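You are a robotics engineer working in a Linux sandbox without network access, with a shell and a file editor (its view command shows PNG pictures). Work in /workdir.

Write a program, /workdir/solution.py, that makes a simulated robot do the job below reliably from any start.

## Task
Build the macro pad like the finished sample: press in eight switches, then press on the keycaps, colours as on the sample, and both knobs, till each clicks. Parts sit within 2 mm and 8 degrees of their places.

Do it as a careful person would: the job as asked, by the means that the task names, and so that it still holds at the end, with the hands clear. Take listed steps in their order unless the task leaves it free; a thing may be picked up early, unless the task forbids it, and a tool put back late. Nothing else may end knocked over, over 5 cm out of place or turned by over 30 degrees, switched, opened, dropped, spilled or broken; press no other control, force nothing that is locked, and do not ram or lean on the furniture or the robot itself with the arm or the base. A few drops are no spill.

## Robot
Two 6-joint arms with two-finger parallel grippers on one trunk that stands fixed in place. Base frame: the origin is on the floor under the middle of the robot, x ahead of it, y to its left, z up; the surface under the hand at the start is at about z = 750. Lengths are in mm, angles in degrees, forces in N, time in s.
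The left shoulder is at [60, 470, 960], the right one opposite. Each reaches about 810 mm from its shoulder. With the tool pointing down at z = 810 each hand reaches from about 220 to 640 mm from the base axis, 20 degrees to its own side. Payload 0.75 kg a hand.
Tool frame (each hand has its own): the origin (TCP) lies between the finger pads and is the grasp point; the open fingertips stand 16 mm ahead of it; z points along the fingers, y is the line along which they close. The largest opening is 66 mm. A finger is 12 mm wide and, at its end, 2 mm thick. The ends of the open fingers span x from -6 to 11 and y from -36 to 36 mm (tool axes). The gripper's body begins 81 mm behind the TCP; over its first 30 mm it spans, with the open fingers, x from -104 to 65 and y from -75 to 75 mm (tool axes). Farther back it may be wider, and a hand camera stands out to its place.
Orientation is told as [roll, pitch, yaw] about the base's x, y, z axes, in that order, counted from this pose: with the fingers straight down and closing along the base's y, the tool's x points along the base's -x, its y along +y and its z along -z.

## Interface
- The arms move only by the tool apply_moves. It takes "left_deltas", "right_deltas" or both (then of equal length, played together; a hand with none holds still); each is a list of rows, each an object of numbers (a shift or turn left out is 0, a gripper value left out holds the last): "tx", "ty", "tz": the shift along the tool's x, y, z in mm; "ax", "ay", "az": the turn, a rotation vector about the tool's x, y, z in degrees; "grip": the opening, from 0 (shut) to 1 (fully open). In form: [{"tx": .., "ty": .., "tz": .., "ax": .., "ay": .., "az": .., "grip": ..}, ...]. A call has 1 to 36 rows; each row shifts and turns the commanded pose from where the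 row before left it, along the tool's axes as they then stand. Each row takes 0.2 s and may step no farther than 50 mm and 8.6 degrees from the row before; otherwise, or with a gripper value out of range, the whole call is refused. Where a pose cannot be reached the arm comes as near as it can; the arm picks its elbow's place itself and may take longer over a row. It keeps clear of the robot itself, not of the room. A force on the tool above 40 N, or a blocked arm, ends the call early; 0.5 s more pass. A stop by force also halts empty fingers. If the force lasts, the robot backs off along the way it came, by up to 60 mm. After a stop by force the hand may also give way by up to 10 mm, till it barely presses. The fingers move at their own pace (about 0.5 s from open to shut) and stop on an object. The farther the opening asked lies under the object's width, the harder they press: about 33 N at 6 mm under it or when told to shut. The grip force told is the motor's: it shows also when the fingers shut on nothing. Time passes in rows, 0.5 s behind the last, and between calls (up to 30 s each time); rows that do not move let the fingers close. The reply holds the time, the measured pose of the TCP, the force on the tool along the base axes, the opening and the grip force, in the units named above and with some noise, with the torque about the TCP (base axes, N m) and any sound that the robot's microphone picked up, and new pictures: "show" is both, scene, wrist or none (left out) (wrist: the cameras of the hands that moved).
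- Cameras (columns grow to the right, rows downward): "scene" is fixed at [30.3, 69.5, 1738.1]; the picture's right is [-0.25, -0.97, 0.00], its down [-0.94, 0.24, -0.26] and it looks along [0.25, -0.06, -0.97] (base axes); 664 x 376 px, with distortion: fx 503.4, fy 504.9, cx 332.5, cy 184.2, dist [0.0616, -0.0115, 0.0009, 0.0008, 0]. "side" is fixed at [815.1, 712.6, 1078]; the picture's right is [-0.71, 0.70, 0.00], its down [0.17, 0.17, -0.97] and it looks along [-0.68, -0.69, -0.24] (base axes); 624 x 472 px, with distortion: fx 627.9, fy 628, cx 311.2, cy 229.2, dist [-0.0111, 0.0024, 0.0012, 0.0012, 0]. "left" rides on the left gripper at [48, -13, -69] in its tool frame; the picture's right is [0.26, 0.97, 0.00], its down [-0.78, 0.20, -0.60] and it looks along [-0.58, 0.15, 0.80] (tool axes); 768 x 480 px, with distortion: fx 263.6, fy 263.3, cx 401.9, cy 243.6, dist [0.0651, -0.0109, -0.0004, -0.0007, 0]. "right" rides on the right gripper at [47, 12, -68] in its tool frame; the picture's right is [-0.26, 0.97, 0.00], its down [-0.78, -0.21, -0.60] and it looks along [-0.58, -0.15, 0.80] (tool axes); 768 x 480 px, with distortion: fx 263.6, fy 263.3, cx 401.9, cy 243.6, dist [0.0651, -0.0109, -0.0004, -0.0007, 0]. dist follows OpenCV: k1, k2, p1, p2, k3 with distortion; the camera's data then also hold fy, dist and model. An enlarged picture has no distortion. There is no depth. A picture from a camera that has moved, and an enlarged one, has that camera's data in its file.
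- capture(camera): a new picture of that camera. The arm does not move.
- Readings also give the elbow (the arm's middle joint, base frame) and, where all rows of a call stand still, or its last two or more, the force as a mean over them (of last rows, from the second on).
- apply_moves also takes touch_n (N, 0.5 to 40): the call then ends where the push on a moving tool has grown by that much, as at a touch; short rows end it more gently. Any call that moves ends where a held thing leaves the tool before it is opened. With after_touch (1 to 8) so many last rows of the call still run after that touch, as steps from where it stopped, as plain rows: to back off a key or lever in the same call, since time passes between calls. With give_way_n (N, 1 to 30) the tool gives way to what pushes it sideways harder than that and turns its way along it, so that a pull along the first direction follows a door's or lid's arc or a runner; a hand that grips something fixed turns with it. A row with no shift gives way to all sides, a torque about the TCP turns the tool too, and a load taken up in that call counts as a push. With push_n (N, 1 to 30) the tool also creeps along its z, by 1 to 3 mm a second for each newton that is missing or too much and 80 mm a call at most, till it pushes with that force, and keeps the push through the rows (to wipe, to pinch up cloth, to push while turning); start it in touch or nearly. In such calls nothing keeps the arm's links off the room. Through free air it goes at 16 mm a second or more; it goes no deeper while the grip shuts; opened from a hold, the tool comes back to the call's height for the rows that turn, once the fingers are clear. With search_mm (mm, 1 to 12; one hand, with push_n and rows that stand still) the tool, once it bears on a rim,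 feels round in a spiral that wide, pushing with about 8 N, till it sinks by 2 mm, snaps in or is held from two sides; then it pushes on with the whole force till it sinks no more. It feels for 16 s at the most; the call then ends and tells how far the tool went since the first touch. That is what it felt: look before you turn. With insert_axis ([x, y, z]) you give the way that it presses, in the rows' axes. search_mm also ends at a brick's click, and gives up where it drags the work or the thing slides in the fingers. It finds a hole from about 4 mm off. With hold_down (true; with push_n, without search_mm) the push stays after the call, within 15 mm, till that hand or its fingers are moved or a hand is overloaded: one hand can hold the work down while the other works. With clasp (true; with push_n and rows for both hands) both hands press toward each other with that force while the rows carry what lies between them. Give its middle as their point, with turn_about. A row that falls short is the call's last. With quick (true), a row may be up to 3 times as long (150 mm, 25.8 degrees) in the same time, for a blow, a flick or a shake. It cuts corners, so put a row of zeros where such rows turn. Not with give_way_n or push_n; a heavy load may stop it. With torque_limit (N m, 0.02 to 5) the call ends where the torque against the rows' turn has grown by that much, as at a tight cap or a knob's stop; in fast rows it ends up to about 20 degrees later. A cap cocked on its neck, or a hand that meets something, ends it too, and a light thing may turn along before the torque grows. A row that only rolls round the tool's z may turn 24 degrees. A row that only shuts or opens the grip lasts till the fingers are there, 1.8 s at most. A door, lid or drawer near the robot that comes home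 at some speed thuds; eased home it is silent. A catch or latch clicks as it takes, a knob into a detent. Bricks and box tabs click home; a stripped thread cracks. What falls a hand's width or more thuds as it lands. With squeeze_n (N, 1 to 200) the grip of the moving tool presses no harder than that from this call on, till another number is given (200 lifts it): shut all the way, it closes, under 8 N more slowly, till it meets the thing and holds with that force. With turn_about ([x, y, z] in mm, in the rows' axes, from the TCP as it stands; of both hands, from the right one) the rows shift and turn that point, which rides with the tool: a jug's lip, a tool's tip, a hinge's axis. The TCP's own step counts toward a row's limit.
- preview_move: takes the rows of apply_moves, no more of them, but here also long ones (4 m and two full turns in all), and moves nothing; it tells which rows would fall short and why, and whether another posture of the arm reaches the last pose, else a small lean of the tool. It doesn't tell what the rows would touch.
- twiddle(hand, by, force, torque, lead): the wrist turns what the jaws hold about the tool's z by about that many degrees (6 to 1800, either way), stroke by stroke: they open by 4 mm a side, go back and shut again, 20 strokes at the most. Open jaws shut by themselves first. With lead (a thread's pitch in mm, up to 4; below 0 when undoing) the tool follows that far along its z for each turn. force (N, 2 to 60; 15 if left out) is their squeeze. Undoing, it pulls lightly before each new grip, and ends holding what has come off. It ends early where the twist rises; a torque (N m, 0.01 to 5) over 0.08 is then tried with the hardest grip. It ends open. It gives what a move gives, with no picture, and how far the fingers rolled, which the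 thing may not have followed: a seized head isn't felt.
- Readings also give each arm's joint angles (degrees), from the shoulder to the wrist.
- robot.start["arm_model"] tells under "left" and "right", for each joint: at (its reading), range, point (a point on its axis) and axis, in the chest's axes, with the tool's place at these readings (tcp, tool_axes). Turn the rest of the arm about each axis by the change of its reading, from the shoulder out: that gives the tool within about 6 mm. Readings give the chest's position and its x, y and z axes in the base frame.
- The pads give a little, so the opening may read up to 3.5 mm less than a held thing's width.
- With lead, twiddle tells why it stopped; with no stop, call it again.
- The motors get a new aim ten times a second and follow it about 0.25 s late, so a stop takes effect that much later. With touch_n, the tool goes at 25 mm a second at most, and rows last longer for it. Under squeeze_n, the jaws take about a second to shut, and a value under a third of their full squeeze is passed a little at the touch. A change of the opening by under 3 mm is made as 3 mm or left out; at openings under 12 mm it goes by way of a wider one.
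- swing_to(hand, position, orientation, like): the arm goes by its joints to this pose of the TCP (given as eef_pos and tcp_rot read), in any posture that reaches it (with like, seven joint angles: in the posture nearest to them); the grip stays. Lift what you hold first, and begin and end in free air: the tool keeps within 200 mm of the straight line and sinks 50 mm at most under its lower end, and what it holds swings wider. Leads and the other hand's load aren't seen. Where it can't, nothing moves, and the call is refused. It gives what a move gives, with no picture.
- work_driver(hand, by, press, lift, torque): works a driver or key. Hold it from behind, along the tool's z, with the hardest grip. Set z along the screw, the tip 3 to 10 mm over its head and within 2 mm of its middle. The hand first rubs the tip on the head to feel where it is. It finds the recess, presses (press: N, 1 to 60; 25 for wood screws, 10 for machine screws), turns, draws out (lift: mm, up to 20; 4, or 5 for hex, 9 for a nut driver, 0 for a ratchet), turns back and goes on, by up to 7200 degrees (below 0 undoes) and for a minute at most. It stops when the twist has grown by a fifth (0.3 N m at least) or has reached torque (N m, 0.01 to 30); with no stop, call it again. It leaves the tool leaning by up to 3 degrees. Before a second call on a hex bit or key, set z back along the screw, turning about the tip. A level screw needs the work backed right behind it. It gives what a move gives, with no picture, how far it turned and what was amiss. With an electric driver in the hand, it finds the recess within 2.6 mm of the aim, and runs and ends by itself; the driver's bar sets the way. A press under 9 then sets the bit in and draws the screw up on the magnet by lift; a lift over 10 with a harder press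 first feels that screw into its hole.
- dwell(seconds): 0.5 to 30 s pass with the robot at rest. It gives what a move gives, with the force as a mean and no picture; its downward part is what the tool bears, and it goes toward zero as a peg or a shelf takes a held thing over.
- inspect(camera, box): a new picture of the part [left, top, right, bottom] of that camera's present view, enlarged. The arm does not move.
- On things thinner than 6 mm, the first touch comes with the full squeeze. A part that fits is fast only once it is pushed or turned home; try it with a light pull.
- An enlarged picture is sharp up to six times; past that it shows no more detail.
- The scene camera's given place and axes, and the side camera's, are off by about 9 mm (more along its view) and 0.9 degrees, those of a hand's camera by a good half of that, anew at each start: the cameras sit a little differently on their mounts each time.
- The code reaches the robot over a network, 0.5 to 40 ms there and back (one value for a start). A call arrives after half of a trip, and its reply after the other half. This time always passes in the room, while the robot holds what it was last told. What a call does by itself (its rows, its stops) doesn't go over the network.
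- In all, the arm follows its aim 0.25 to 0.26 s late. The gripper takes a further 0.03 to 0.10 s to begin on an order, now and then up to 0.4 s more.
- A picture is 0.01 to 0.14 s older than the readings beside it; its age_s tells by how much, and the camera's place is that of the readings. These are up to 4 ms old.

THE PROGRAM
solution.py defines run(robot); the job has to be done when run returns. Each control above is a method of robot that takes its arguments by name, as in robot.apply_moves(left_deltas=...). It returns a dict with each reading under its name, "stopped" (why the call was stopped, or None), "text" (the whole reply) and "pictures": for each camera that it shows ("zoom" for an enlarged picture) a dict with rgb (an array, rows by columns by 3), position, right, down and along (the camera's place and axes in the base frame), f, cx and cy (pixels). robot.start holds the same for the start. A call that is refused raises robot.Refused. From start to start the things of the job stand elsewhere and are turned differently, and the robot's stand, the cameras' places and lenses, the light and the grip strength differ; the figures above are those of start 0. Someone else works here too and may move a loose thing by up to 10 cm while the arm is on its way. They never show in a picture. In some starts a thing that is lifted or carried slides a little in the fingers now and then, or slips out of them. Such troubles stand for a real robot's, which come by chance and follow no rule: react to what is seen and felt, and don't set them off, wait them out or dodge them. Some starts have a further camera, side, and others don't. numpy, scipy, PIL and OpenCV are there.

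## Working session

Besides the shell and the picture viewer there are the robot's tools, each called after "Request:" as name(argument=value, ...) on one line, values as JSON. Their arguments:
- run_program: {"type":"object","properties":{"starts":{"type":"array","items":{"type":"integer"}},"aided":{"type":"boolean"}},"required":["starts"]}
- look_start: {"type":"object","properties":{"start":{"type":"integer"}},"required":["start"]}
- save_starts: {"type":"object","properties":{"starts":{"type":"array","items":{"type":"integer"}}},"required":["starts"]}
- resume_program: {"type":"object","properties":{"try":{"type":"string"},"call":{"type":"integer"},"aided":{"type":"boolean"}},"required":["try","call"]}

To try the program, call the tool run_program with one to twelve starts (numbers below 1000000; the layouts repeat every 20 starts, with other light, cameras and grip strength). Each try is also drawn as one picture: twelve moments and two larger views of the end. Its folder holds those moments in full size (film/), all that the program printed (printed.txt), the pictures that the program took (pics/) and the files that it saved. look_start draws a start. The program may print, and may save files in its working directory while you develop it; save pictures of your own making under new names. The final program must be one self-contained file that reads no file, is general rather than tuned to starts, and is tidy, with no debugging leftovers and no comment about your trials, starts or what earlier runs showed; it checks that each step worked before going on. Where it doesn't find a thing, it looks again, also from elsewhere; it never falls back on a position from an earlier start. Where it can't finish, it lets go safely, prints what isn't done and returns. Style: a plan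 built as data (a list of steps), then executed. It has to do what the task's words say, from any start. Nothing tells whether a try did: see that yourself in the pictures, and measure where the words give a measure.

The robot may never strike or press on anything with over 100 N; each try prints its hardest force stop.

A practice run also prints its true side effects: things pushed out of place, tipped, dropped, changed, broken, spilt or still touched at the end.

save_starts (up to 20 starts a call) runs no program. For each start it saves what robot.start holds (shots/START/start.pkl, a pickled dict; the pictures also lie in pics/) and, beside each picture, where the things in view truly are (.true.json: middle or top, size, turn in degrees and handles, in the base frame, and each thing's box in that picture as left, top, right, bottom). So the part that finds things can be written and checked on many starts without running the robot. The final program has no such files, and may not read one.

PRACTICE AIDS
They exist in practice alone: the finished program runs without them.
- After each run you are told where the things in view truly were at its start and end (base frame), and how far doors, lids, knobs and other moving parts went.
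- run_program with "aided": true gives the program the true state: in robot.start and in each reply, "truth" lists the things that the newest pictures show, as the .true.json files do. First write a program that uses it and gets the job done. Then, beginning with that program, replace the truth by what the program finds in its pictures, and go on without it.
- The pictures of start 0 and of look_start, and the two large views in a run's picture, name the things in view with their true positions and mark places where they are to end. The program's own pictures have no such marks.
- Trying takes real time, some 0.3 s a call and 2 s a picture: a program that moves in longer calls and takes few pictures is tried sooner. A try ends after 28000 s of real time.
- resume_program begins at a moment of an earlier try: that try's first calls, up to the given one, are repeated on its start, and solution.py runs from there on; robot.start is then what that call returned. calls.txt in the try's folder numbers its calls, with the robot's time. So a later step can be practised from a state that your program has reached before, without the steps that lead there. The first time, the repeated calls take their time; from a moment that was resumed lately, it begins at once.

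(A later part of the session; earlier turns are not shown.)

```bash
cd /workdir; cat src/50_arm.py src/60_grasp.py
```

```text
# ---------------------------------------------------------------- moving an arm

FULL_OPENING = 66.0
# How far each joint rests from its aim (degrees) after it has slid downward, and after it has slid upward.
USUAL_LAG = np.array([[0.18, 2.2, 0.65, 0.22, 0.35, 0.25], [-0.14, 0.25, -0.25, -0.25, -0.2, -0.15]])
STIFFNESS = np.array([4.7, 4.7, 4.7, 1.55, 1.55, 1.55])  # N m per degree
SHOULDER_DOWN = np.array([0, 1.0, 0, 0, 0, 0])
STAND_FRONT, STAND_TOP = 186.0, 826.0
WHOLE_PICTURE, FINGERS_BOX = (0, 0, 768, 480), (274, 130, 530, 290)
HIGH, LOW = DESK + 125, DESK + 80  # the tool's height for travel with empty fingers, and with a part


def tool_turn(yaw, lean=0.0):
    """The tool pointing down, turned by yaw and then leant about its closing line (its camera rises)."""
    return rot([0, 0, yaw]) @ TOOL_DOWN @ rot([0, lean, 0])


def hand_points(opening):
    """Points that span the gripper's body, its camera and the bulges of its fingers, in the tool's frame."""
    return np.vstack([box_corners((-104, 65), (-75, -37, 0, 37, 75), (-81,)), box_corners((36, 64), (-26, 26), (-58,)),
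                      box_corners((-22, 20), (-opening / 2 - 36, opening / 2 + 36), (-46,)),
                      box_corners((-6, 11), (-opening / 2 - 3, opening / 2 + 3), (16,))])


def clear_of_stand(T, opening):
    """How far the hand stays from the slab that the arms stand on."""
    points = apply(T, hand_points(opening))
    return np.maximum(points[:, 0] - STAND_FRONT, points[:, 2] - STAND_TOP).min()


class Arm:
    """Moves one hand to true poses, allowing for the errors of the readings and for the joints' friction."""

    def __init__(self, robot, side):
        self.robot, self.side = robot, side
        self.chain = Chain(robot.start, side)
        self.outward = np.sign(self.chain.shoulder[1])
        self.rest = pose([270, self.chain.shoulder[1], DESK + 250], tool_turn(0))
        self.lag = USUAL_LAG.copy()
        self.bias = np.zeros(6)  # of the angles that the replies give, against those that the pictures give
        self.clicks = 0
        self.note(robot.start)
        self.lose_aim()

    def note(self, reply):
        rough = np.array(reply[self.side + "_joint angles"])[JOINTS]
        exact = self.chain.backward(tool_as_read(reply, self.side), rough)
        self.q = (rough if exact is None else exact) + self.bias
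        self.just_moved = True
        self.opening = reply[self.side + "_opening"]

    def call(self, control, **arguments):
        """Work one of the robot's controls, and listen for a click."""
        try:
            reply = control(**arguments)
        except self.robot.Refused as refusal:
            raise Unreachable(f"the {self.side} hand refused: {refusal}") from refusal
        self.clicks += any(line.startswith("heard") and "snap" in line for line in reply["text"].splitlines())
        return reply

    @property
    def tool(self):
        return self.chain.tool(self.q)

    @property
    def parked(self):
        return norm(gap(self.tool, self.rest)[:3]) < 50

    @property
    def fingers(self):
        """As something that hides what is behind it."""
        return [(make_fingers(self.opening), self.tool)]

    def lose_aim(self):
        """After a stop the motors aim at about the measured pose."""
        self.aim, self.commanded, self.adrift = self.q.copy(), self.chain.forward(self.q)[0], True

    def resync(self):
        """In free air: set the motors' aim outright, as rows only tell steps."""
        self.aim = self.q - self.lag.mean(0)
        T = self.chain.forward(self.aim)[0]
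        position = T[:3, 3].round(1).tolist()
        turn = Rotation.from_matrix(T[:3, :3] @ TOOL_DOWN).as_euler("xyz", degrees=True).round(1).tolist()
        self.note(self.call(self.robot.swing_to, hand=self.side, position=position, orientation=turn,
                            like=np.insert(self.aim, 2, 0).tolist()))
        self.commanded, self.adrift = pose_from(position, turn), False

    def send(self, aims, grip=None, **options):
        """Play a list of joint aims, one row each, or more where a step is too long."""
        rows, stations = [], []
        for aim in aims:
            goal = self.chain.forward(aim)[0]
            whole = gap(self.commanded, goal)
            for left in range(int(max(norm(whole[:3]) / 48, norm(whole[3:]) / 8.4)) + 1, 0, -1):
                shift, turn = gap(self.commanded, goal).reshape(2, 3) / left @ self.commanded[:3, :3]
                shift, turn = shift.round(1), turn.round(2)
                rows.append(dict(zip(("tx", "ty", "tz", "ax", "ay", "az"), np.r_[shift, turn].tolist())))
                self.commanded = self.commanded @ pose(shift, rot(turn))
                stations.append(self.commanded)
        if grip is not None:
            rows[0]["grip"] = float(np.clip(grip / FULL_OPENING, 0, 1))
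        self.aim = np.array(aims[-1])
        for first in range(0, len(rows), 36):
            self.play(rows[first:first + 36], **options)
            self.expect(gap(self.chain.forward(self.q)[0], stations[first:first + 36][-1]), 60, 9)

    def expect(self, miss, shift, turn):
        """Give up a move that has missed its end by more than this."""
        if norm(miss[:3]) > shift or norm(miss[3:]) > turn:
            self.lose_aim()
            raise Unreachable(f"the {self.side} hand fell short")

    def play(self, rows, **options):
        try:
            reply = self.call(self.robot.apply_moves, **{self.side + "_deltas": rows}, **options)
            self.note(reply)
            if reply["stopped"]:
                raise Trouble(f"the {self.side} hand was {reply['stopped']}")
        except Trouble:
            self.lose_aim()
            raise

    def aim_for(self, q, sliding):
        """Aim beyond q by as much as friction holds back joints that slide up (1), down (-1) or not at all."""
        return q - self.lag.mean(0) - sliding * (self.lag[1] - self.lag[0]) / 2

    def follow(self, track, learn=0.3, **options):
        """Go through a list of joint angles, and learn from where the joints come to rest."""
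        if self.adrift:
            self.resync()
        aims, q, sliding, before = [], self.q, np.zeros(6), self.q
        for goal in track:
            sliding = np.clip(sliding + (goal - q) / 0.06, -1, 1)
            steps = 1 + int(abs(goal[2] - q[2]) / (0.14 * min(goal[2], q[2]) + 1))  # a straight elbow swings out
            aims += [self.aim_for(station, sliding) for station in np.linspace(q, goal, steps + 1)[1:]]
            q = goal
        self.send(aims, **options)
        miss = gap(self.tool, self.chain.tool(q))
        self.expect(miss, 30, 5)
        self.adrift = norm(miss[:3]) > 7
        stirred = np.ptp(np.vstack([track, before]), axis=0) > 0.3
        for joint in np.flatnonzero((abs(sliding) == 1) & stirred):
            way = int(sliding[joint] > 0)
            self.lag[way, joint] += learn * np.clip(self.q[joint] - q[joint], -1, 1)
        self.lag = np.clip(self.lag, USUAL_LAG - 1.5, USUAL_LAG + 1.5)

    def angles_for(self, T, near=None):
        q = self.chain.angles_for(T, self.q if near is None else near)
        if q is None or self.chain.leeway(q) < 0.15:
            raise Unreachable(f"the {self.side} hand can't get to {T[:3, 3].round()}")
        return q

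    def posture(self, T):
        q = self.chain.posture(T)
        if q is None:
            raise Unreachable(f"the {self.side} hand has no good posture at {T[:3, 3].round()}")
        return q

    def trace(self, q, goals, pace, ending=()):
        """Joint angles along straight lines through the goals, pace mm apart; the last steps are those given."""
        track, T = [], self.chain.tool(q)
        for goal in goals:
            whole = gap(T, goal)
            length = max(norm(whole[:3]), norm(whole[3:]) * pace / 7.5, 1e-3)
            rests = [rest for rest in np.cumsum([0, *ending]) if rest < length] if goal is goals[-1] else [0]
            count = int((length - rests[-1]) / pace) + 1
            for rest in [*np.linspace(length, rests[-1], count + 1)[1:], *rests[-2::-1]]:
                q = self.angles_for(between(T, goal, 1 - rest / length), q)
                track.append(q)
            T = goal
        return track

    def go(self, *goals, pace=40.0, fine=False, **options):
        """Go along straight lines; a fine move ends slowly."""
        track = self.trace(self.q, goals, pace, (3, 3, 3, 6) if fine else (5,))
        self.follow(track, 0.6 if fine else 0.25, **options)

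    def raised(self, q, height):
        """The angles that have the tool straight above where it is at q, at the height or as near as can be."""
        T = self.chain.tool(q)
        for rise in np.arange(height - T[2, 3], 0, -15):
            if self.chain.stretch(shifted(T, rise * UP)) < FARTHEST + 3:
                higher = self.chain.angles_for(shifted(T, rise * UP), q)
                if higher is not None and self.chain.leeway(higher) > 0.5:
                    return higher
        return q

    def travel(self, q, height, pace=40.0, **options):
        """Go to the angles q: up to the height, across by the joints, and down."""
        up, over = self.raised(self.q, height), self.raised(q, height)
        track = [] if up is self.q else self.trace(self.q, [self.chain.tool(up)], pace)
        sweep = [self.chain.tool(up + share * (over - up)) for share in np.linspace(0, 1, 9)]
        length = sum(max(norm(gap(A, B)[:3]), norm(gap(A, B)[3:]) * pace / 7.5) for A, B in zip(sweep, sweep[1:]))
        shares = np.linspace(0, 1, int(length / pace) + 2)[1:]
        if over is q and length > 10:
            shares = np.r_[shares * (1 - 5 / length), 1]
        track += [self.raised(up + share * (over - up), height) for share in shares]
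        if over is not q:
            track += self.trace(over, [self.chain.tool(q)], pace, (5,))
        self.follow(track, 0.25, **options)

    def viewpoint(self, target, distance, turn=0.0, lean=0.0, aside=0.0):
        """Angles at which the camera sees the target from that distance, a little beyond the fingertips.

        The turn is counted from the arm's own direction, and the tool leans outward as far as the reach demands.
        """
        eye = self.chain.true_mount[:3, 3]
        sight = eye + distance * unit([-0.25, -0.05 * np.sign(eye[1]), 1])
        outward = rot([0, 0, self.chain.heading(target)])
        for more in (0, 6, -6, 12, -12, 18, 24, 30, 36, 42, 48):
            R = outward @ rot([aside, -lean - more, 0]) @ tool_turn(turn)
            T = pose(target - R @ sight, R)
            q = self.chain.posture(T)
            if q is not None and clear_of_stand(T, FULL_OPENING) > 0:
                return q
        raise Unreachable(f"the {self.side} hand can't look at {np.round(target)}")

    def swing_at(self, point):
        """Where a point of the tool is, and how it moves per degree of each joint."""
        p = apply(self.tool, point)
        return p, self.chain.sensitivity(self.q, p)[:3, :6]

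    def drop(self, point):
        """The way that a point of the tool takes for each mm that the shoulder lowers it."""
        J = self.swing_at(point)[1]
        return J[:, 1] / -J[2, 1]

    def line_up(self, point, spot, height, slacks):
        """Hover so that lowering the shoulder alone takes the tool's point through the spot."""
        for attempt, slack in enumerate(slacks):
            (p, J), drop = self.swing_at(point), self.drop(point)
            miss, excess = (p + (p[2] - spot[2]) * drop - spot)[:2], p[2] - spot[2] - height
            if norm(miss) < slack and abs(excess) < 0.6 * height + 0.3:
                break
            if attempt > 1 and excess > 5:
                raise Blocked(f"something is in the {self.side} hand's way")
            start = spot - height * drop
            change = np.r_[np.linalg.solve(J[:, :3], start - p), 0, 0, 0]
            rise = np.linalg.solve(self.chain.jacobian(self.q), np.r_[UP, 0, 0, 0]) * [0, 1, 1, 0, 1, 0]
            rise[[1, 2]] = np.linalg.solve(J[:, :3], UP - J[:, 4] * rise[4])[[1, 2]]
            aside = np.zeros(6)
            if abs(change[0]) * norm(J[:, 0]) > 0.6 * slack:
                aside[0] = -0.05
            else:
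                change[0] = 0
            self.follow([self.q + change + h * (rise + aside) for h in (12, 12, 9, 6, 3, 0)], 0.6)

    def lower(self, point, level, force=0.0, steps=2):
        """Lower the tool's point to a level by the shoulder, and lean on it straight down with a force."""
        p, J = self.swing_at(point)
        q = self.q + SHOULDER_DOWN * max(0.0, (level - p[2]) / J[2, 1])
        aim = self.aim_for(q, SHOULDER_DOWN) - np.degrees(J[2]) * force / 1000 / STIFFNESS
        first = self.aim_for(self.q, SHOULDER_DOWN) if self.aim[1] < self.q[1] - self.lag[1, 1] else self.aim
        self.send([first + (aim - first) * (i + 1) / steps for i in range(steps)])

    def set_grip(self, opening, **options):
        self.play([{"grip": float(np.clip(opening / FULL_OPENING, 0, 1))}], **options)

    def look(self, box=WHOLE_PICTURE):
        """An undistorted picture of a part of the hand camera's view."""
        picture = self.call(self.robot.inspect, camera=self.side, box=[int(v) for v in box])["pictures"]["zoom"]
        q = self.chain.backward(camera_as_read(picture) @ inv(self.chain.mount), self.q)
        if q is not None:
            self.bias += self.just_moved * np.clip(q - self.q, -0.3, 0.3)
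            self.q, self.just_moved = q, False
        return View(picture, self.chain.camera(self.q))

    def box_around(self, points, least=128):
        """The part of the hand camera's view that holds the points, in the shape of a picture."""
        lens = self.robot.start["pictures"][self.side]
        p = apply(inv(self.chain.camera(self.q)), points)
        flat = p[:, :2] / np.maximum(p[:, 2:], 10.0)
        r2 = np.minimum((flat ** 2).sum(1, keepdims=True), 3.0)
        pixels = flat * (1 + lens["dist"][0] * r2 + lens["dist"][1] * r2 ** 2) * lens["f"] + [lens["cx"], lens["cy"]]
        low, high = pixels.min(0), pixels.max(0)
        half = np.array([0.5, 0.3125]) * np.clip(max(high[0] - low[0], 1.6 * (high[1] - low[1])), least, 768)
        middle = np.clip((low + high) / 2, half, np.array(WHOLE_PICTURE[2:]) - half)
        return np.r_[middle - half, middle + half].round()

    def look_at(self, shape, T, grow):
        return self.look(self.box_around(apply(T, shape.centre + grow * (shape.corners - shape.centre))))

    def rise(self):
        """Get clear after trouble, which may have taught it a false friction."""
        self.lag = USUAL_LAG.copy()
        if self.tool[2, 3] < LOW - 15:
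            self.travel(self.raised(self.q, LOW), LOW, pace=15)

    def park(self):
        if not self.parked:
            self.travel(self.posture(self.rest), HIGH, grip=FULL_OPENING)


# ---------------------------------------------------------------- choosing grasps

@dataclass(frozen=True)
class Handling:
    width: float  # between the jaws
    waist: float  # how far above its underside the part is that wide
    level: float  # of the fingertips above the part's underside
    rim: float  # how far above its seat the part may meet the hole, the stem or the shaft
    entered: float  # how far above its seat it is at most once it has found its way in
    pushes: tuple  # the forces to press it with while it is held
    shrink: float  # by which share pictures show it too near


HANDLING = {SWITCH: Handling(15.6, 5.5, 3.5, 5.0, 4.7, (6,), 0.01),
            CAP: Handling(18.0, 2.0, 2.5, 5.0, 3.3, (6, 9, 12, 16, 20), 0.005),
            KNOB: Handling(20.0, 8.0, 4.0, 10.0, 7.5, (6, 11, 16, 20), 0.005)}
LEANS = (0, -8, 8, -15, 15, -22, 22, -29, 29, -35, 35, -41, -46)
TIPPING_LEANS = [(34, -42), (-42, 34)] + [(lean, lean) for lean in LEANS[::2]]  # on taking a part and on letting it go
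PAD_MIDDLE = 2.9  # the fingertips' middle along the tool's x
WIDE, NARROW = 14.0, 6.0  # how much wider than a part the fingers open to take it, and to let it go
SQUEEZE = 30.0


@dataclass(frozen=True)
class Seat:
    shape: Shape
    index: int

    def __str__(self):
        return f"{self.shape.name} {self.index + 1}"

    def pose(self, pad):
        return pad @ SEATS[self.shape][self.index]

    def turns(self, pad):
        """The part's poses in the seat at which the fingers are clear of its neighbours."""
        return [self.pose(pad) @ flat_pose(0, yaw) for yaw in range(0, 360, 30 if self.shape is KNOB else 180)]


@dataclass
class Route:
    """A way to move a part with one hand, from and to poses in whose frame the jaws close along y."""
    strain: float
    arm: Arm
    lean: float
    start: np.ndarray
    end: np.ndarray


def fingertip(lean):
    """The point that stands for the fingertips: the more the tool leans, the nearer to their lower corner."""
    return np.array([PAD_MIDDLE - 3.5 * np.clip(lean / 20, -1, 1), 0, 16.0])


def hold(shape, lean):
    """The tool's pose in the frame of a part that it holds."""
    tip = fingertip(lean)
    rise = (5 - abs(tip[0] - PAD_MIDDLE)) * abs(np.sin(np.radians(lean)))
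    return pose([0, 0, HANDLING[shape].level + rise], tool_turn(0, lean)) @ pose(-tip)


def grasp_frame(shape, T, yaw):
    """The upright frame to hold a part by, as near to a yaw as its sides allow. A tilted part is held by its waist."""
    across, handling = rot([0, 0, yaw])[:, 1], HANDLING[shape]
    if shape is not KNOB:
        sides = [*T[:3, :2].T, *-T[:3, :2].T]
        across = max(sides, key=lambda side: side @ across - (0 if stands(T) else 4 * abs(side[2])))
    elif abs(T[2, 2]) < 0.75:
        across = max([np.cross(UP, T[:3, 2]), np.cross(T[:3, 2], UP)], key=lambda side: side @ across)
    foot = T[:3, 3] if is_plumb(T) else apply(T, handling.waist * UP) - (handling.level + 5) * UP
    return flat_pose(foot, np.degrees(np.arctan2(-across[0], across[1])))


def all_sides(shape, T):
    return [grasp_frame(shape, T, yaw_of(T) + yaw) for yaw in range(0, 360, 30 if shape is KNOB else 90)]


def finger_points(opening):
    return np.vstack([tip[:4] + share * (tip[4:] - tip[:4]) for tip in (finger(-1, opening), finger(1, opening))
                      for share in (0, 0.15, 0.3, 0.5, 0.75)])


def strain(arm, T, opening, obstacles):
    """How awkward a pose of the tool is; infinite if the arm can't take it."""
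    q = arm.chain.posture(T)
    if q is None:
        return np.inf
    body = apply(T, hand_points(opening))
    points = np.vstack([apply(T, finger_points(opening)), body])
    room = min([shape.hull.distance(apply(inv(P), points)).min() for shape, P in obstacles
                if norm(P[:2, 3] - T[:2, 3]) < (200 if shape.corners.max() > 40 else 60)], default=np.inf)
    height = body[:-8, 2].min() - DESK
    slant = angle(T[:3, :3] @ (arm.chain.mount[:3, 3] - fingertip(0)), UP)
    worries = [angle(T[:3, 2], -UP) / 12, (arm.chain.stretch(T) - 545) / 18, (abs(q[5]) - 125) / 20, (4 - room) / 1.2,
               (15 - clear_of_stand(T, opening)) / 7, (55 - height) / 15, (slant - 45) / 10, 3 - arm.chain.leeway(q)]
    return float(np.sum(np.maximum(worries, 0) ** 2)) if height > 10 else np.inf


def ways(arms, shape, poses, spare, obstacles):
    """For each arm and lean, the least strain of holding a part at one of the poses, and that pose."""
    opening = HANDLING[shape].width + spare
    return {(arm, lean): min(((strain(arm, P @ hold(shape, lean), opening, obstacles), P) for P in poses),
                             key=lambda way: way[0]) for arm in arms for lean in LEANS}


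def best_route(starts, ends, care=1.0):
    """The easiest way with one grasp; the strain at the end counts care times."""
    return min((Route(starts[key][0] + care * ends[key][0], *key, starts[key][1], ends[key][1]) for key in starts),
               key=lambda route: route.strain)


def easiest(options):
    return min(way[0] for way in options.values())
```

```bash
cd /workdir; cat src/10_base.py src/20_shapes.py src/30_fit.py
```

```text
import contextlib
import itertools
from dataclasses import dataclass, field

import cv2
import numpy as np
from scipy.spatial import ConvexHull
from scipy.spatial.transform import Rotation


class Trouble(Exception):
    """Something didn't go as planned."""


class Lost(Trouble):
    """A thing wasn't found where it was looked for."""


class Blocked(Trouble):
    """The hand doesn't get down to where it should be free to go."""


class Unreachable(Trouble):
    """The arm can't take a pose."""


# ---------------------------------------------------------------- geometry

UP = np.array([0.0, 0.0, 1.0])
TOOL_DOWN = np.diag([-1.0, 1.0, -1.0])


def unit(v):
    v = np.asarray(v, float)
    return v / (np.linalg.norm(v, axis=-1, keepdims=True) + 1e-12)


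def rot(degrees):
    """Rotation matrix of a rotation vector."""
    return cv2.Rodrigues(np.radians(np.asarray(degrees, float)))[0]


def rotvec(R):
    return Rotation.from_matrix(R[:3, :3]).as_rotvec(degrees=True)


def rot_between(a, b):
    """The smallest rotation that takes direction a to direction b."""
    axis = np.cross(a, b)
    return rot(unit(axis) * np.degrees(np.arctan2(np.linalg.norm(axis), np.dot(a, b))))


def angle(a, b):
    return float(np.degrees(np.arccos(np.clip(unit(a) @ unit(b), -1, 1))))


def pose(p=(0, 0, 0), R=None):
    T = np.eye(4)
    T[:3, 3] = p
    if R is not None:
        T[:3, :3] = R
    return T


def flat_pose(p, yaw=0.0):
    return pose(p, rot([0, 0, yaw]))


def inv(T):
    return pose(-T[:3, :3].T @ T[:3, 3], T[:3, :3].T)


def apply(T, points):
    return np.asarray(points, float) @ T[:3, :3].T + T[:3, 3]


def shifted(T, d):
    return pose(T[:3, 3] + d, T[:3, :3])


def gap(A, B):
    """Shift (mm) and turn (degrees) that take pose A to pose B, in their common frame."""
    return np.r_[B[:3, 3] - A[:3, 3], rotvec(B[:3, :3] @ A[:3, :3].T)]


def moved(T, d):
    return pose(T[:3, 3] + d[:3], rot(d[3:]) @ T[:3, :3])


def between(A, B, share):
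    return moved(A, share * gap(A, B))


def yaw_of(T):
    return float(np.degrees(np.arctan2(T[1, 0], T[0, 0])))


def wrap(degrees, period=360):
    return (degrees + period / 2) % period - period / 2


def box_corners(*spans):
    return np.array(list(itertools.product(*spans)), float)


def norm(v):
    return float(np.linalg.norm(v))


# ---------------------------------------------------------------- shapes of the things (mm)

DESK = 750.0
PLATE_HEIGHT = 18.0
CASE_HALF = np.array([64.0, 46.0])
PITCH = 19.05
KEYS = [np.array([-45.0 + PITCH * i, y]) for y in (-27.0, 27.0) for i in range(4)]
SHAFTS = [np.array([45.0, y]) for y in (-24.0, 24.0)]
ANY, BRIGHT, DARK, RED, BLUE = range(5)  # how the inner side of an edge differs from the outer one


def stands(T):
    """Whether a part is upright, or at most leans."""
    return angle(T[:3, 2], UP) < 42


def is_plumb(T):
    return angle(T[:3, 2], UP) < 10


def settled(shape, T):
    """The pose of a part that lies about: if it seems nearly plumb, it is so exactly."""
    if not is_plumb(T):
        return T
    return flat_pose(apply(T, shape.centre), yaw_of(T)) @ pose(-shape.centre)


def ring(half, radius, z, centre=(0, 0), steps=5):
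    """Corners of a rounded rectangle, anticlockwise."""
    t = np.radians(np.arange(4)[:, None] * 90 + np.linspace(0, 90, steps)).ravel()
    corner = np.repeat([[1, 1], [-1, 1], [-1, -1], [1, -1]], steps, 0) * (np.asarray(half) - radius)
    return np.c_[corner + radius * np.c_[np.cos(t), np.sin(t)] + centre, np.full(len(t), z)]


def circle(radius, z, centre=(0, 0), steps=32):
    t = np.arange(steps) * 2 * np.pi / steps
    return np.c_[radius * np.c_[np.cos(t), np.sin(t)] + centre, np.full(steps, z)]


def edges(loop, kind=ANY, step=1.0, margin=0.0):
    """Samples along a closed loop. Each row: point, tangent, kind of edge."""
    span = np.roll(loop, -1, 0) - loop
    length = np.linalg.norm(span, axis=1)
    keep = length > 2 * margin + 0.25
    loop, span, length = loop[keep], span[keep], length[keep]
    count = np.maximum(1, np.round((length - 2 * margin) / step)).astype(int)
    side = np.repeat(np.arange(len(loop)), count)
    share = (np.arange(len(side)) - (np.cumsum(count) - count)[side] + 0.5) / count[side]
    tangent = unit(span)[side]
    along = margin + share * (length[side] - 2 * margin)
    return np.c_[loop[side] + tangent * along[:, None], tangent, np.full(len(side), kind)]


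class Solid:
    """A convex body."""

    def __init__(self, *loops):
        self.corners = np.vstack(loops)
        self.planes = np.unique(ConvexHull(self.corners).equations.round(4), axis=0)

    def hides(self, points, eye, margin):
        """Which points have this body, grown by margin, between them and the eye."""
        depth = margin - self.planes[:, 3] - points @ self.planes[:, :3].T
        rate = (eye - points) @ self.planes[:, :3].T
        cut = depth / np.where(abs(rate) < 1e-9, 1e-9, rate)
        return np.where(rate < 0, cut, 0).max(1) < np.where(rate > 0, cut, 1).min(1)

    def distance(self, points):
        """About how far the points lie outside."""
        return (points @ self.planes[:, :3].T + self.planes[:, 3]).max(-1)

    def outline(self, eye, step=1.0):
        """Edge samples along the silhouette, anticlockwise as seen from the eye."""
        axes = rot_between(UP, unit(eye - self.corners.mean(0)))
        rays = (self.corners - eye) @ axes
        flat = (1000 * rays[:, :2] / -rays[:, 2:]).astype(np.float32)
        return edges(self.corners[cv2.convexHull(flat, returnPoints=False).ravel()], ANY, step)


@dataclass(eq=False)
class Shape:
    name: str
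    solids: list  # the bodies that it is made of
    creases: np.ndarray  # edge samples that are fixed on it
    outlined: list = field(default_factory=list)  # the bodies whose silhouettes count as edges
    lowest: float = -np.inf  # edges below this z don't count
    fallen: np.ndarray = None  # the creases that count instead if it doesn't stand upright

    def __post_init__(self):
        self.corners = np.vstack([s.corners for s in self.solids])
        self.hull = Solid(self.corners)
        self.height = self.corners[:, 2].max()
        self.centre = (self.corners.min(0) + self.corners.max(0)) / 2

    def hides(self, points, eye, margin):
        return np.any([s.hides(points, eye, margin) for s in self.solids], axis=0)

    def samples(self, T, eye):
        """The edge samples, in its own frame, that an eye sees if it is at the pose T."""
        eye = apply(inv(T), eye)
        creases, outlined = (self.creases, self.outlined) if self.fallen is None or stands(T) \
            else (self.fallen, self.solids)
        rows = np.vstack([creases] + [s.outline(eye) for s in outlined])
        rows = rows[rows[:, 2] > self.lowest]
        return rows[~self.hides(rows[:, :3], eye, -0.08)]


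def make_switch():
    base = Solid(ring(6.3, 0.8, 0.0), ring(6.85, 0.8, 0.9), ring(6.95, 0.5, 5.0))
    flange = Solid(ring(7.8, 0.8, 5.0), ring(7.8, 0.8, 6.0))
    top = Solid(ring(7.35, 0.8, 6.0), ring(6.5, 1.0, 11.15), ring(6.08, 0.8, 11.58))
    bars = [Solid(ring(h, 0.1, 11.6, steps=2), ring(h, 0.1, 15.17, steps=2)) for h in ((2.0, 0.66), (0.66, 2.0))]
    creases = np.vstack([
        edges(ring(3.32, 0, 11.6), RED, 0.5, 0.4),
        edges(ring(6.08, 0.8, 11.58), BRIGHT, 1.2, 0.3),
        edges(ring(6.5, 1.0, 11.15), ANY, 1.2, 0.3),
        edges(ring(7.8, 0.8, 6.0), ANY, 1.0, 0.3),
        edges(ring(7.8, 0.8, 5.0), BRIGHT, 1.2, 0.3)])
    fallen = np.vstack([edges(ring(6.3, 0.8, 0.0), ANY, 1.5, 0.3), edges(ring(7.8, 0.8, 5.0), BRIGHT, 0.4, 0.3)])
    return Shape("switch", [base, flange, top] + bars, creases, bars, fallen=fallen)


def make_cap():
    body = Solid(ring(9.0, 1.08, 0.0), ring(8.82, 1.08, 2.47), ring(7.25, 1.95, 10.87))
    top = edges(ring(7.25, 1.95, 10.87))
    rim = np.vstack([edges(ring(7.8, 0.4, 0.0)[::-1], DARK), edges(ring(9.0, 1.08, 0.0), ANY, 2.0)])
    return Shape("cap", [body], top, [body], fallen=np.vstack([top, rim]))


def make_knob():
    body = Solid(circle(9.5, 0.0), circle(10.0, 0.6), circle(10.0, 15.0), circle(9.04, 16.0))
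    top = np.vstack([edges(circle(9.04, 16.0, steps=48)), edges(circle(10.0, 15.0))])
    bore = np.vstack([edges(circle(9.4, -0.01, steps=48)), edges(circle(4.15, 0.0), ANY, 0.4)])
    return Shape("knob", [body], top, [body], fallen=np.vstack([top, bore]))


def make_case():
    """Its origin is the middle of the plate's top; x points to the knobs' end."""
    body = Solid(ring(CASE_HALF, 4.0, -PLATE_HEIGHT), ring(CASE_HALF, 4.0, -0.8), ring(CASE_HALF - 0.8, 3.5, -0.01))
    shafts = [Solid(circle(3.0, 0.0, c, 12), circle(3.0, 11.6, c, 12), circle(2.4, 12.0, c, 12)) for c in SHAFTS]
    creases = [edges(ring((35.0, 10.0), 0, 0.0, (-16.42, 0)), ANY, 2.0, 1.0),
               edges(ring(CASE_HALF - 0.3, 4.0, -0.35), BLUE, 4.0, 1.0)]
    creases += [edges(ring(7.75, 0, 0.0, c), DARK, 2.2, 1.0) for c in KEYS]
    creases += [edges(circle(5.5, 1.5, c, 16), ANY, 3.0) for c in SHAFTS]
    creases += [edges(circle(1.95, 0.05, (x, y), 8), ANY, 3.0) for x in (-59.55, 59.55) for y in (-41.5, 41.5)]
    return Shape("case", [body] + shafts, np.vstack(creases))


def make_sample():
    """The case with all its caps and knobs on."""
    tops = [Solid(apply(seat, shape.corners)) for shape in (CAP, KNOB) for seat in SEATS[shape]]
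    return Shape("sample", CASE.solids + tops, CASE.creases[CASE.creases[:, 6] != DARK],
                 [top for top in tops if top.corners[:, 0].max() > 40])


SWITCH, CAP, KNOB, CASE = make_switch(), make_cap(), make_knob(), make_case()
SEATS = {SWITCH: [pose([*c, -5.0]) for c in KEYS], CAP: [pose([*c, 5.3]) for c in KEYS],
         KNOB: [pose([*c, 2.0]) for c in SHAFTS]}
SAMPLE = make_sample()
PLATE = Shape("plate", CASE.solids[:1], CASE.creases)


def finger(side, opening):
    """The last 14 mm of one finger, in the tool's frame."""
    tip = np.array([[7.85, 0, 16], [7.85, 1.53, 16], [-2.14, 1.53, 16], [-2.14, 0, 16]])
    slope = np.array([[0.15, 0.09, -1], [0.19, 0.46, -1], [-0.34, 0.46, -1], [-0.34, 0.09, -1]])
    return (np.vstack([tip, tip + 45 * slope]) + [0, opening / 2 - 0.09, 0]) * [1, side, 1]


def make_fingers(opening):
    """Both fingers, in the tool's frame. Only their ends have edges, as they bulge farther up."""
    bodies = [Solid(finger(side, opening)) for side in (-1, 1)]
    return Shape("fingers", bodies, np.zeros((0, 7)), bodies, lowest=2.0)


# ---------------------------------------------------------------- fitting shapes to pictures

CONTRAST = np.array([[0, 0, 0], [0.58, 0.58, 0.58], [-0.58, -0.58, -0.58], [0.82, -0.41, -0.41], [-0.71, 0, 0.71]])


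class View:
    """An undistorted picture together with the believed pose of its camera."""

    def __init__(self, picture, camera):
        self.rgb = picture["rgb"]
        self.f = picture["f"]
        self.centre = np.array([picture["cx"], picture["cy"]])
        self.camera = camera
        self.soft = cv2.GaussianBlur(np.sqrt(self.rgb.astype(np.float32) + 6), (0, 0), 0.8)

    def reduced(self, point, scale):
        """The same view with no more than so many pixels per mm at a point."""
        share = scale / self.scale(point)
        if share > 0.9:
            return self
        rgb = cv2.resize(self.rgb, None, fx=share, fy=share, interpolation=cv2.INTER_AREA)
        cx, cy = (self.centre + 0.5) * share - 0.5
        return View({"rgb": rgb, "f": self.f * share, "cx": cx, "cy": cy}, self.camera)

    @property
    def eye(self):
        return self.camera[:3, 3]

    def project(self, points):
        p = apply(inv(self.camera), points)
        return p[..., :2] / np.maximum(p[..., 2:], 1.0) * self.f + self.centre

    def rays(self, pixels):
        flat = (np.asarray(pixels, float) - self.centre) / self.f
        return np.concatenate([flat, np.ones_like(flat[..., :1])], -1) @ self.camera[:3, :3].T

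    def on_level(self, pixels, z):
        """Where the pixels' rays meet the height z."""
        rays = self.rays(pixels)
        return self.eye + rays * (z - self.eye[2]) / np.minimum(rays[..., 2:], -1e-3)

    def inside(self, pixels, margin=2):
        size = np.array(self.rgb.shape[1::-1])
        return np.all((pixels > margin) & (pixels < size - 1 - margin), axis=-1)

    def scale(self, point):
        """Pixels per mm at a point."""
        return self.f / max(apply(inv(self.camera), point)[2], 1.0)

    def read(self, pixels, image=None):
        pixels = pixels.astype(np.float32)
        image = self.soft if image is None else image
        return cv2.remap(image, pixels[..., 0], pixels[..., 1], cv2.INTER_LINEAR, borderMode=cv2.BORDER_REPLICATE)

    def covered(self, points, blockers, margin=0.6):
        """Which points lie behind one of the (shape, pose) pairs."""
        hidden = np.zeros(len(points), bool)
        for shape, T in blockers:
            back = inv(T)
            hidden |= shape.hides(apply(back, points), apply(back, self.eye), margin)
        return hidden


class Edges:
    """The picture's edge strength across each visible edge sample of a shape at a pose."""

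    def __init__(self, view, shape, T, reach, blockers=()):
        rows = shape.samples(T, view.eye)
        self.total = len(rows)
        points = apply(T, rows[:, :3])
        pixels = view.project(points)
        keep = view.inside(pixels, 3) & ~view.covered(points, blockers)
        self.rows, self.points, self.pixels = rows[keep], points[keep], pixels[keep]
        self.view, self.reach = view, int(np.ceil(reach))
        if len(self.rows) < 8:
            raise Lost(f"too little of the {shape.name} is in view")
        tangent = unit(view.project(self.points + 0.1 * self.rows[:, 3:6] @ T[:3, :3].T) - self.pixels)
        self.normal = np.c_[-tangent[:, 1], tangent[:, 0]]
        across = np.arange(-self.reach - 2, self.reach + 3)
        line = self.pixels[:, None] + across[:, None] * self.normal[:, None]
        profile = sum(view.read(line + k * tangent[:, None]) for k in (-1.5, 0, 1.5)) / 3
        step = profile[:, :-2] - profile[:, 2:]
        kind = self.rows[:, 6].astype(int)
        signed = np.maximum(np.einsum("nsc,nc->ns", step, CONTRAST[kind]), 0)
        self.strength = np.where((kind == ANY)[:, None], np.linalg.norm(step, axis=2), signed)
        self.strength *= view.inside(line[:, 1:-1], 0)

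    def jacobian(self, points, pivot):
        """Pixels across each edge per mm and per degree (about the pivot) of the shape's motion."""
        axes = self.view.camera[:3, :3]
        p = (points - self.view.eye) @ axes
        pull = np.c_[self.normal, -(self.normal * p[:, :2]).sum(1) / p[:, 2]] * self.view.f / p[:, 2:]
        pull = pull @ axes.T
        return np.c_[pull, np.radians(np.cross(points - pivot, pull))]

    def peaks(self, count=4, floor=0.3):
        """Offsets and strengths of the strongest edges across each sample."""
        a, b, c = self.strength[:, :-2], self.strength[:, 1:-1], self.strength[:, 2:]
        height = np.where((b >= a) & (b > c) & (b > floor), b, 0)
        offset = np.arange(-self.reach, self.reach + 1) + 0.5 * (a - c) / np.minimum(a - 2 * b + c, -1e-6)
        best = np.argsort(-height, axis=1)[:, :count]
        return np.take_along_axis(offset, best, 1), np.take_along_axis(height, best, 1)

    def votes(self, offsets, blur):
        """How well edges are met if the samples move by these offsets (one row of them for each guess)."""
        place, height = self.peaks(6)
        grid = np.arange(-self.reach - 1, self.reach + 2)
        near = np.exp(-0.5 * ((grid[:, None] - place[:, None]) / blur) ** 2)
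        merit = (near * (height / (height + 1.0))[:, None]).max(2)
        merit[:, [0, -1]] = 0
        index = np.clip(np.rint(offsets).astype(int) + self.reach + 1, 0, len(grid) - 1)
        return merit[np.arange(len(merit)), index].mean(-1)


@dataclass
class Fit:
    pose: np.ndarray
    score: float  # share of the visible edge samples that lie on an edge of the picture
    visible: float  # share of the edge samples that nothing else hides
    spread: np.ndarray  # covariance of shift and turn about the shape's centre


def information(shift, turn, axes=np.eye(3)):
    """Inverse covariance of a pose, from its standard deviations along the given axes."""
    result = np.zeros((6, 6))
    result[:3, :3] = axes @ np.diag(1 / (np.ones(3) * shift) ** 2) @ axes.T
    result[3:, 3:] = axes @ np.diag(1 / (np.ones(3) * turn) ** 2) @ axes.T
    return result


def refine(view, shape, T, prior, info, blockers=(), reaches=(6, 3, 2)):
    """Pull the shape onto the picture's edges, held near the prior pose by the information matrix."""
    middle = pose(shape.centre)
    for reach in reaches:
        seen = Edges(view, shape, T, reach + 1, blockers)
        place, height = seen.peaks()
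        merit = height / (height + 0.7)
        index = np.arange(len(place))
        for width in np.geomspace(0.7 * reach, max(0.3 * reach, 0.7), 4):
            points = apply(T, seen.rows[:, :3])
            miss = place - ((view.project(points) - seen.pixels) * seen.normal).sum(1)[:, None]
            weight = merit / (1 + (miss / width) ** 2) ** 2
            pick = weight.argmax(1)
            miss, weight = miss[index, pick], weight[index, pick]
            J = seen.jacobian(points, apply(T, shape.centre))
            noise = max(width, 0.8) ** 2
            H = J.T @ (J * weight[:, None]) / noise + info
            pull = J.T @ (weight * miss) / noise + info @ gap(T @ middle, prior @ middle)
            T = moved(T @ middle, np.linalg.solve(H, pull)) @ inv(middle)
    hit = (merit[index, pick] > 0) * np.exp(-0.5 * (miss / 0.8) ** 2) * np.sqrt(merit[index, pick])
    return Fit(T, float(hit.mean()), len(hit) / seen.total, np.linalg.inv(H))


def locate(view, shape, guess, info, blockers=(), reach=4.0, tries=3, prior=None):
    """Search up to reach mm around the guess, then refine the best few places."""
    pivot = apply(guess, shape.centre)
    scale = view.scale(pivot)
    span = max(reach * scale, 3.0)
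    seen = Edges(view, shape, guess, 1.42 * span, blockers)
    pitch = max(1.0, span / 14)
    steps = np.arange(-np.ceil(span / pitch), np.ceil(span / pitch) + 1) * pitch
    shifts = np.stack(np.meshgrid(steps, steps), -1)
    score = seen.votes(shifts @ seen.normal.T, max(1.5, pitch)).astype(np.float32)
    tops = np.argwhere(score == cv2.dilate(score, np.ones((3, 3))))
    tops = sorted(tops, key=lambda ij: -score[tuple(ij)])[:tries]
    fits = []
    for ij in tops:
        start = shifted(guess, view.camera[:3, :2] @ shifts[tuple(ij)] / scale)
        fits.append(refine(view, shape, start, guess if prior is None else prior, info, blockers))
    return max(fits, key=lambda fit: fit.score)
```

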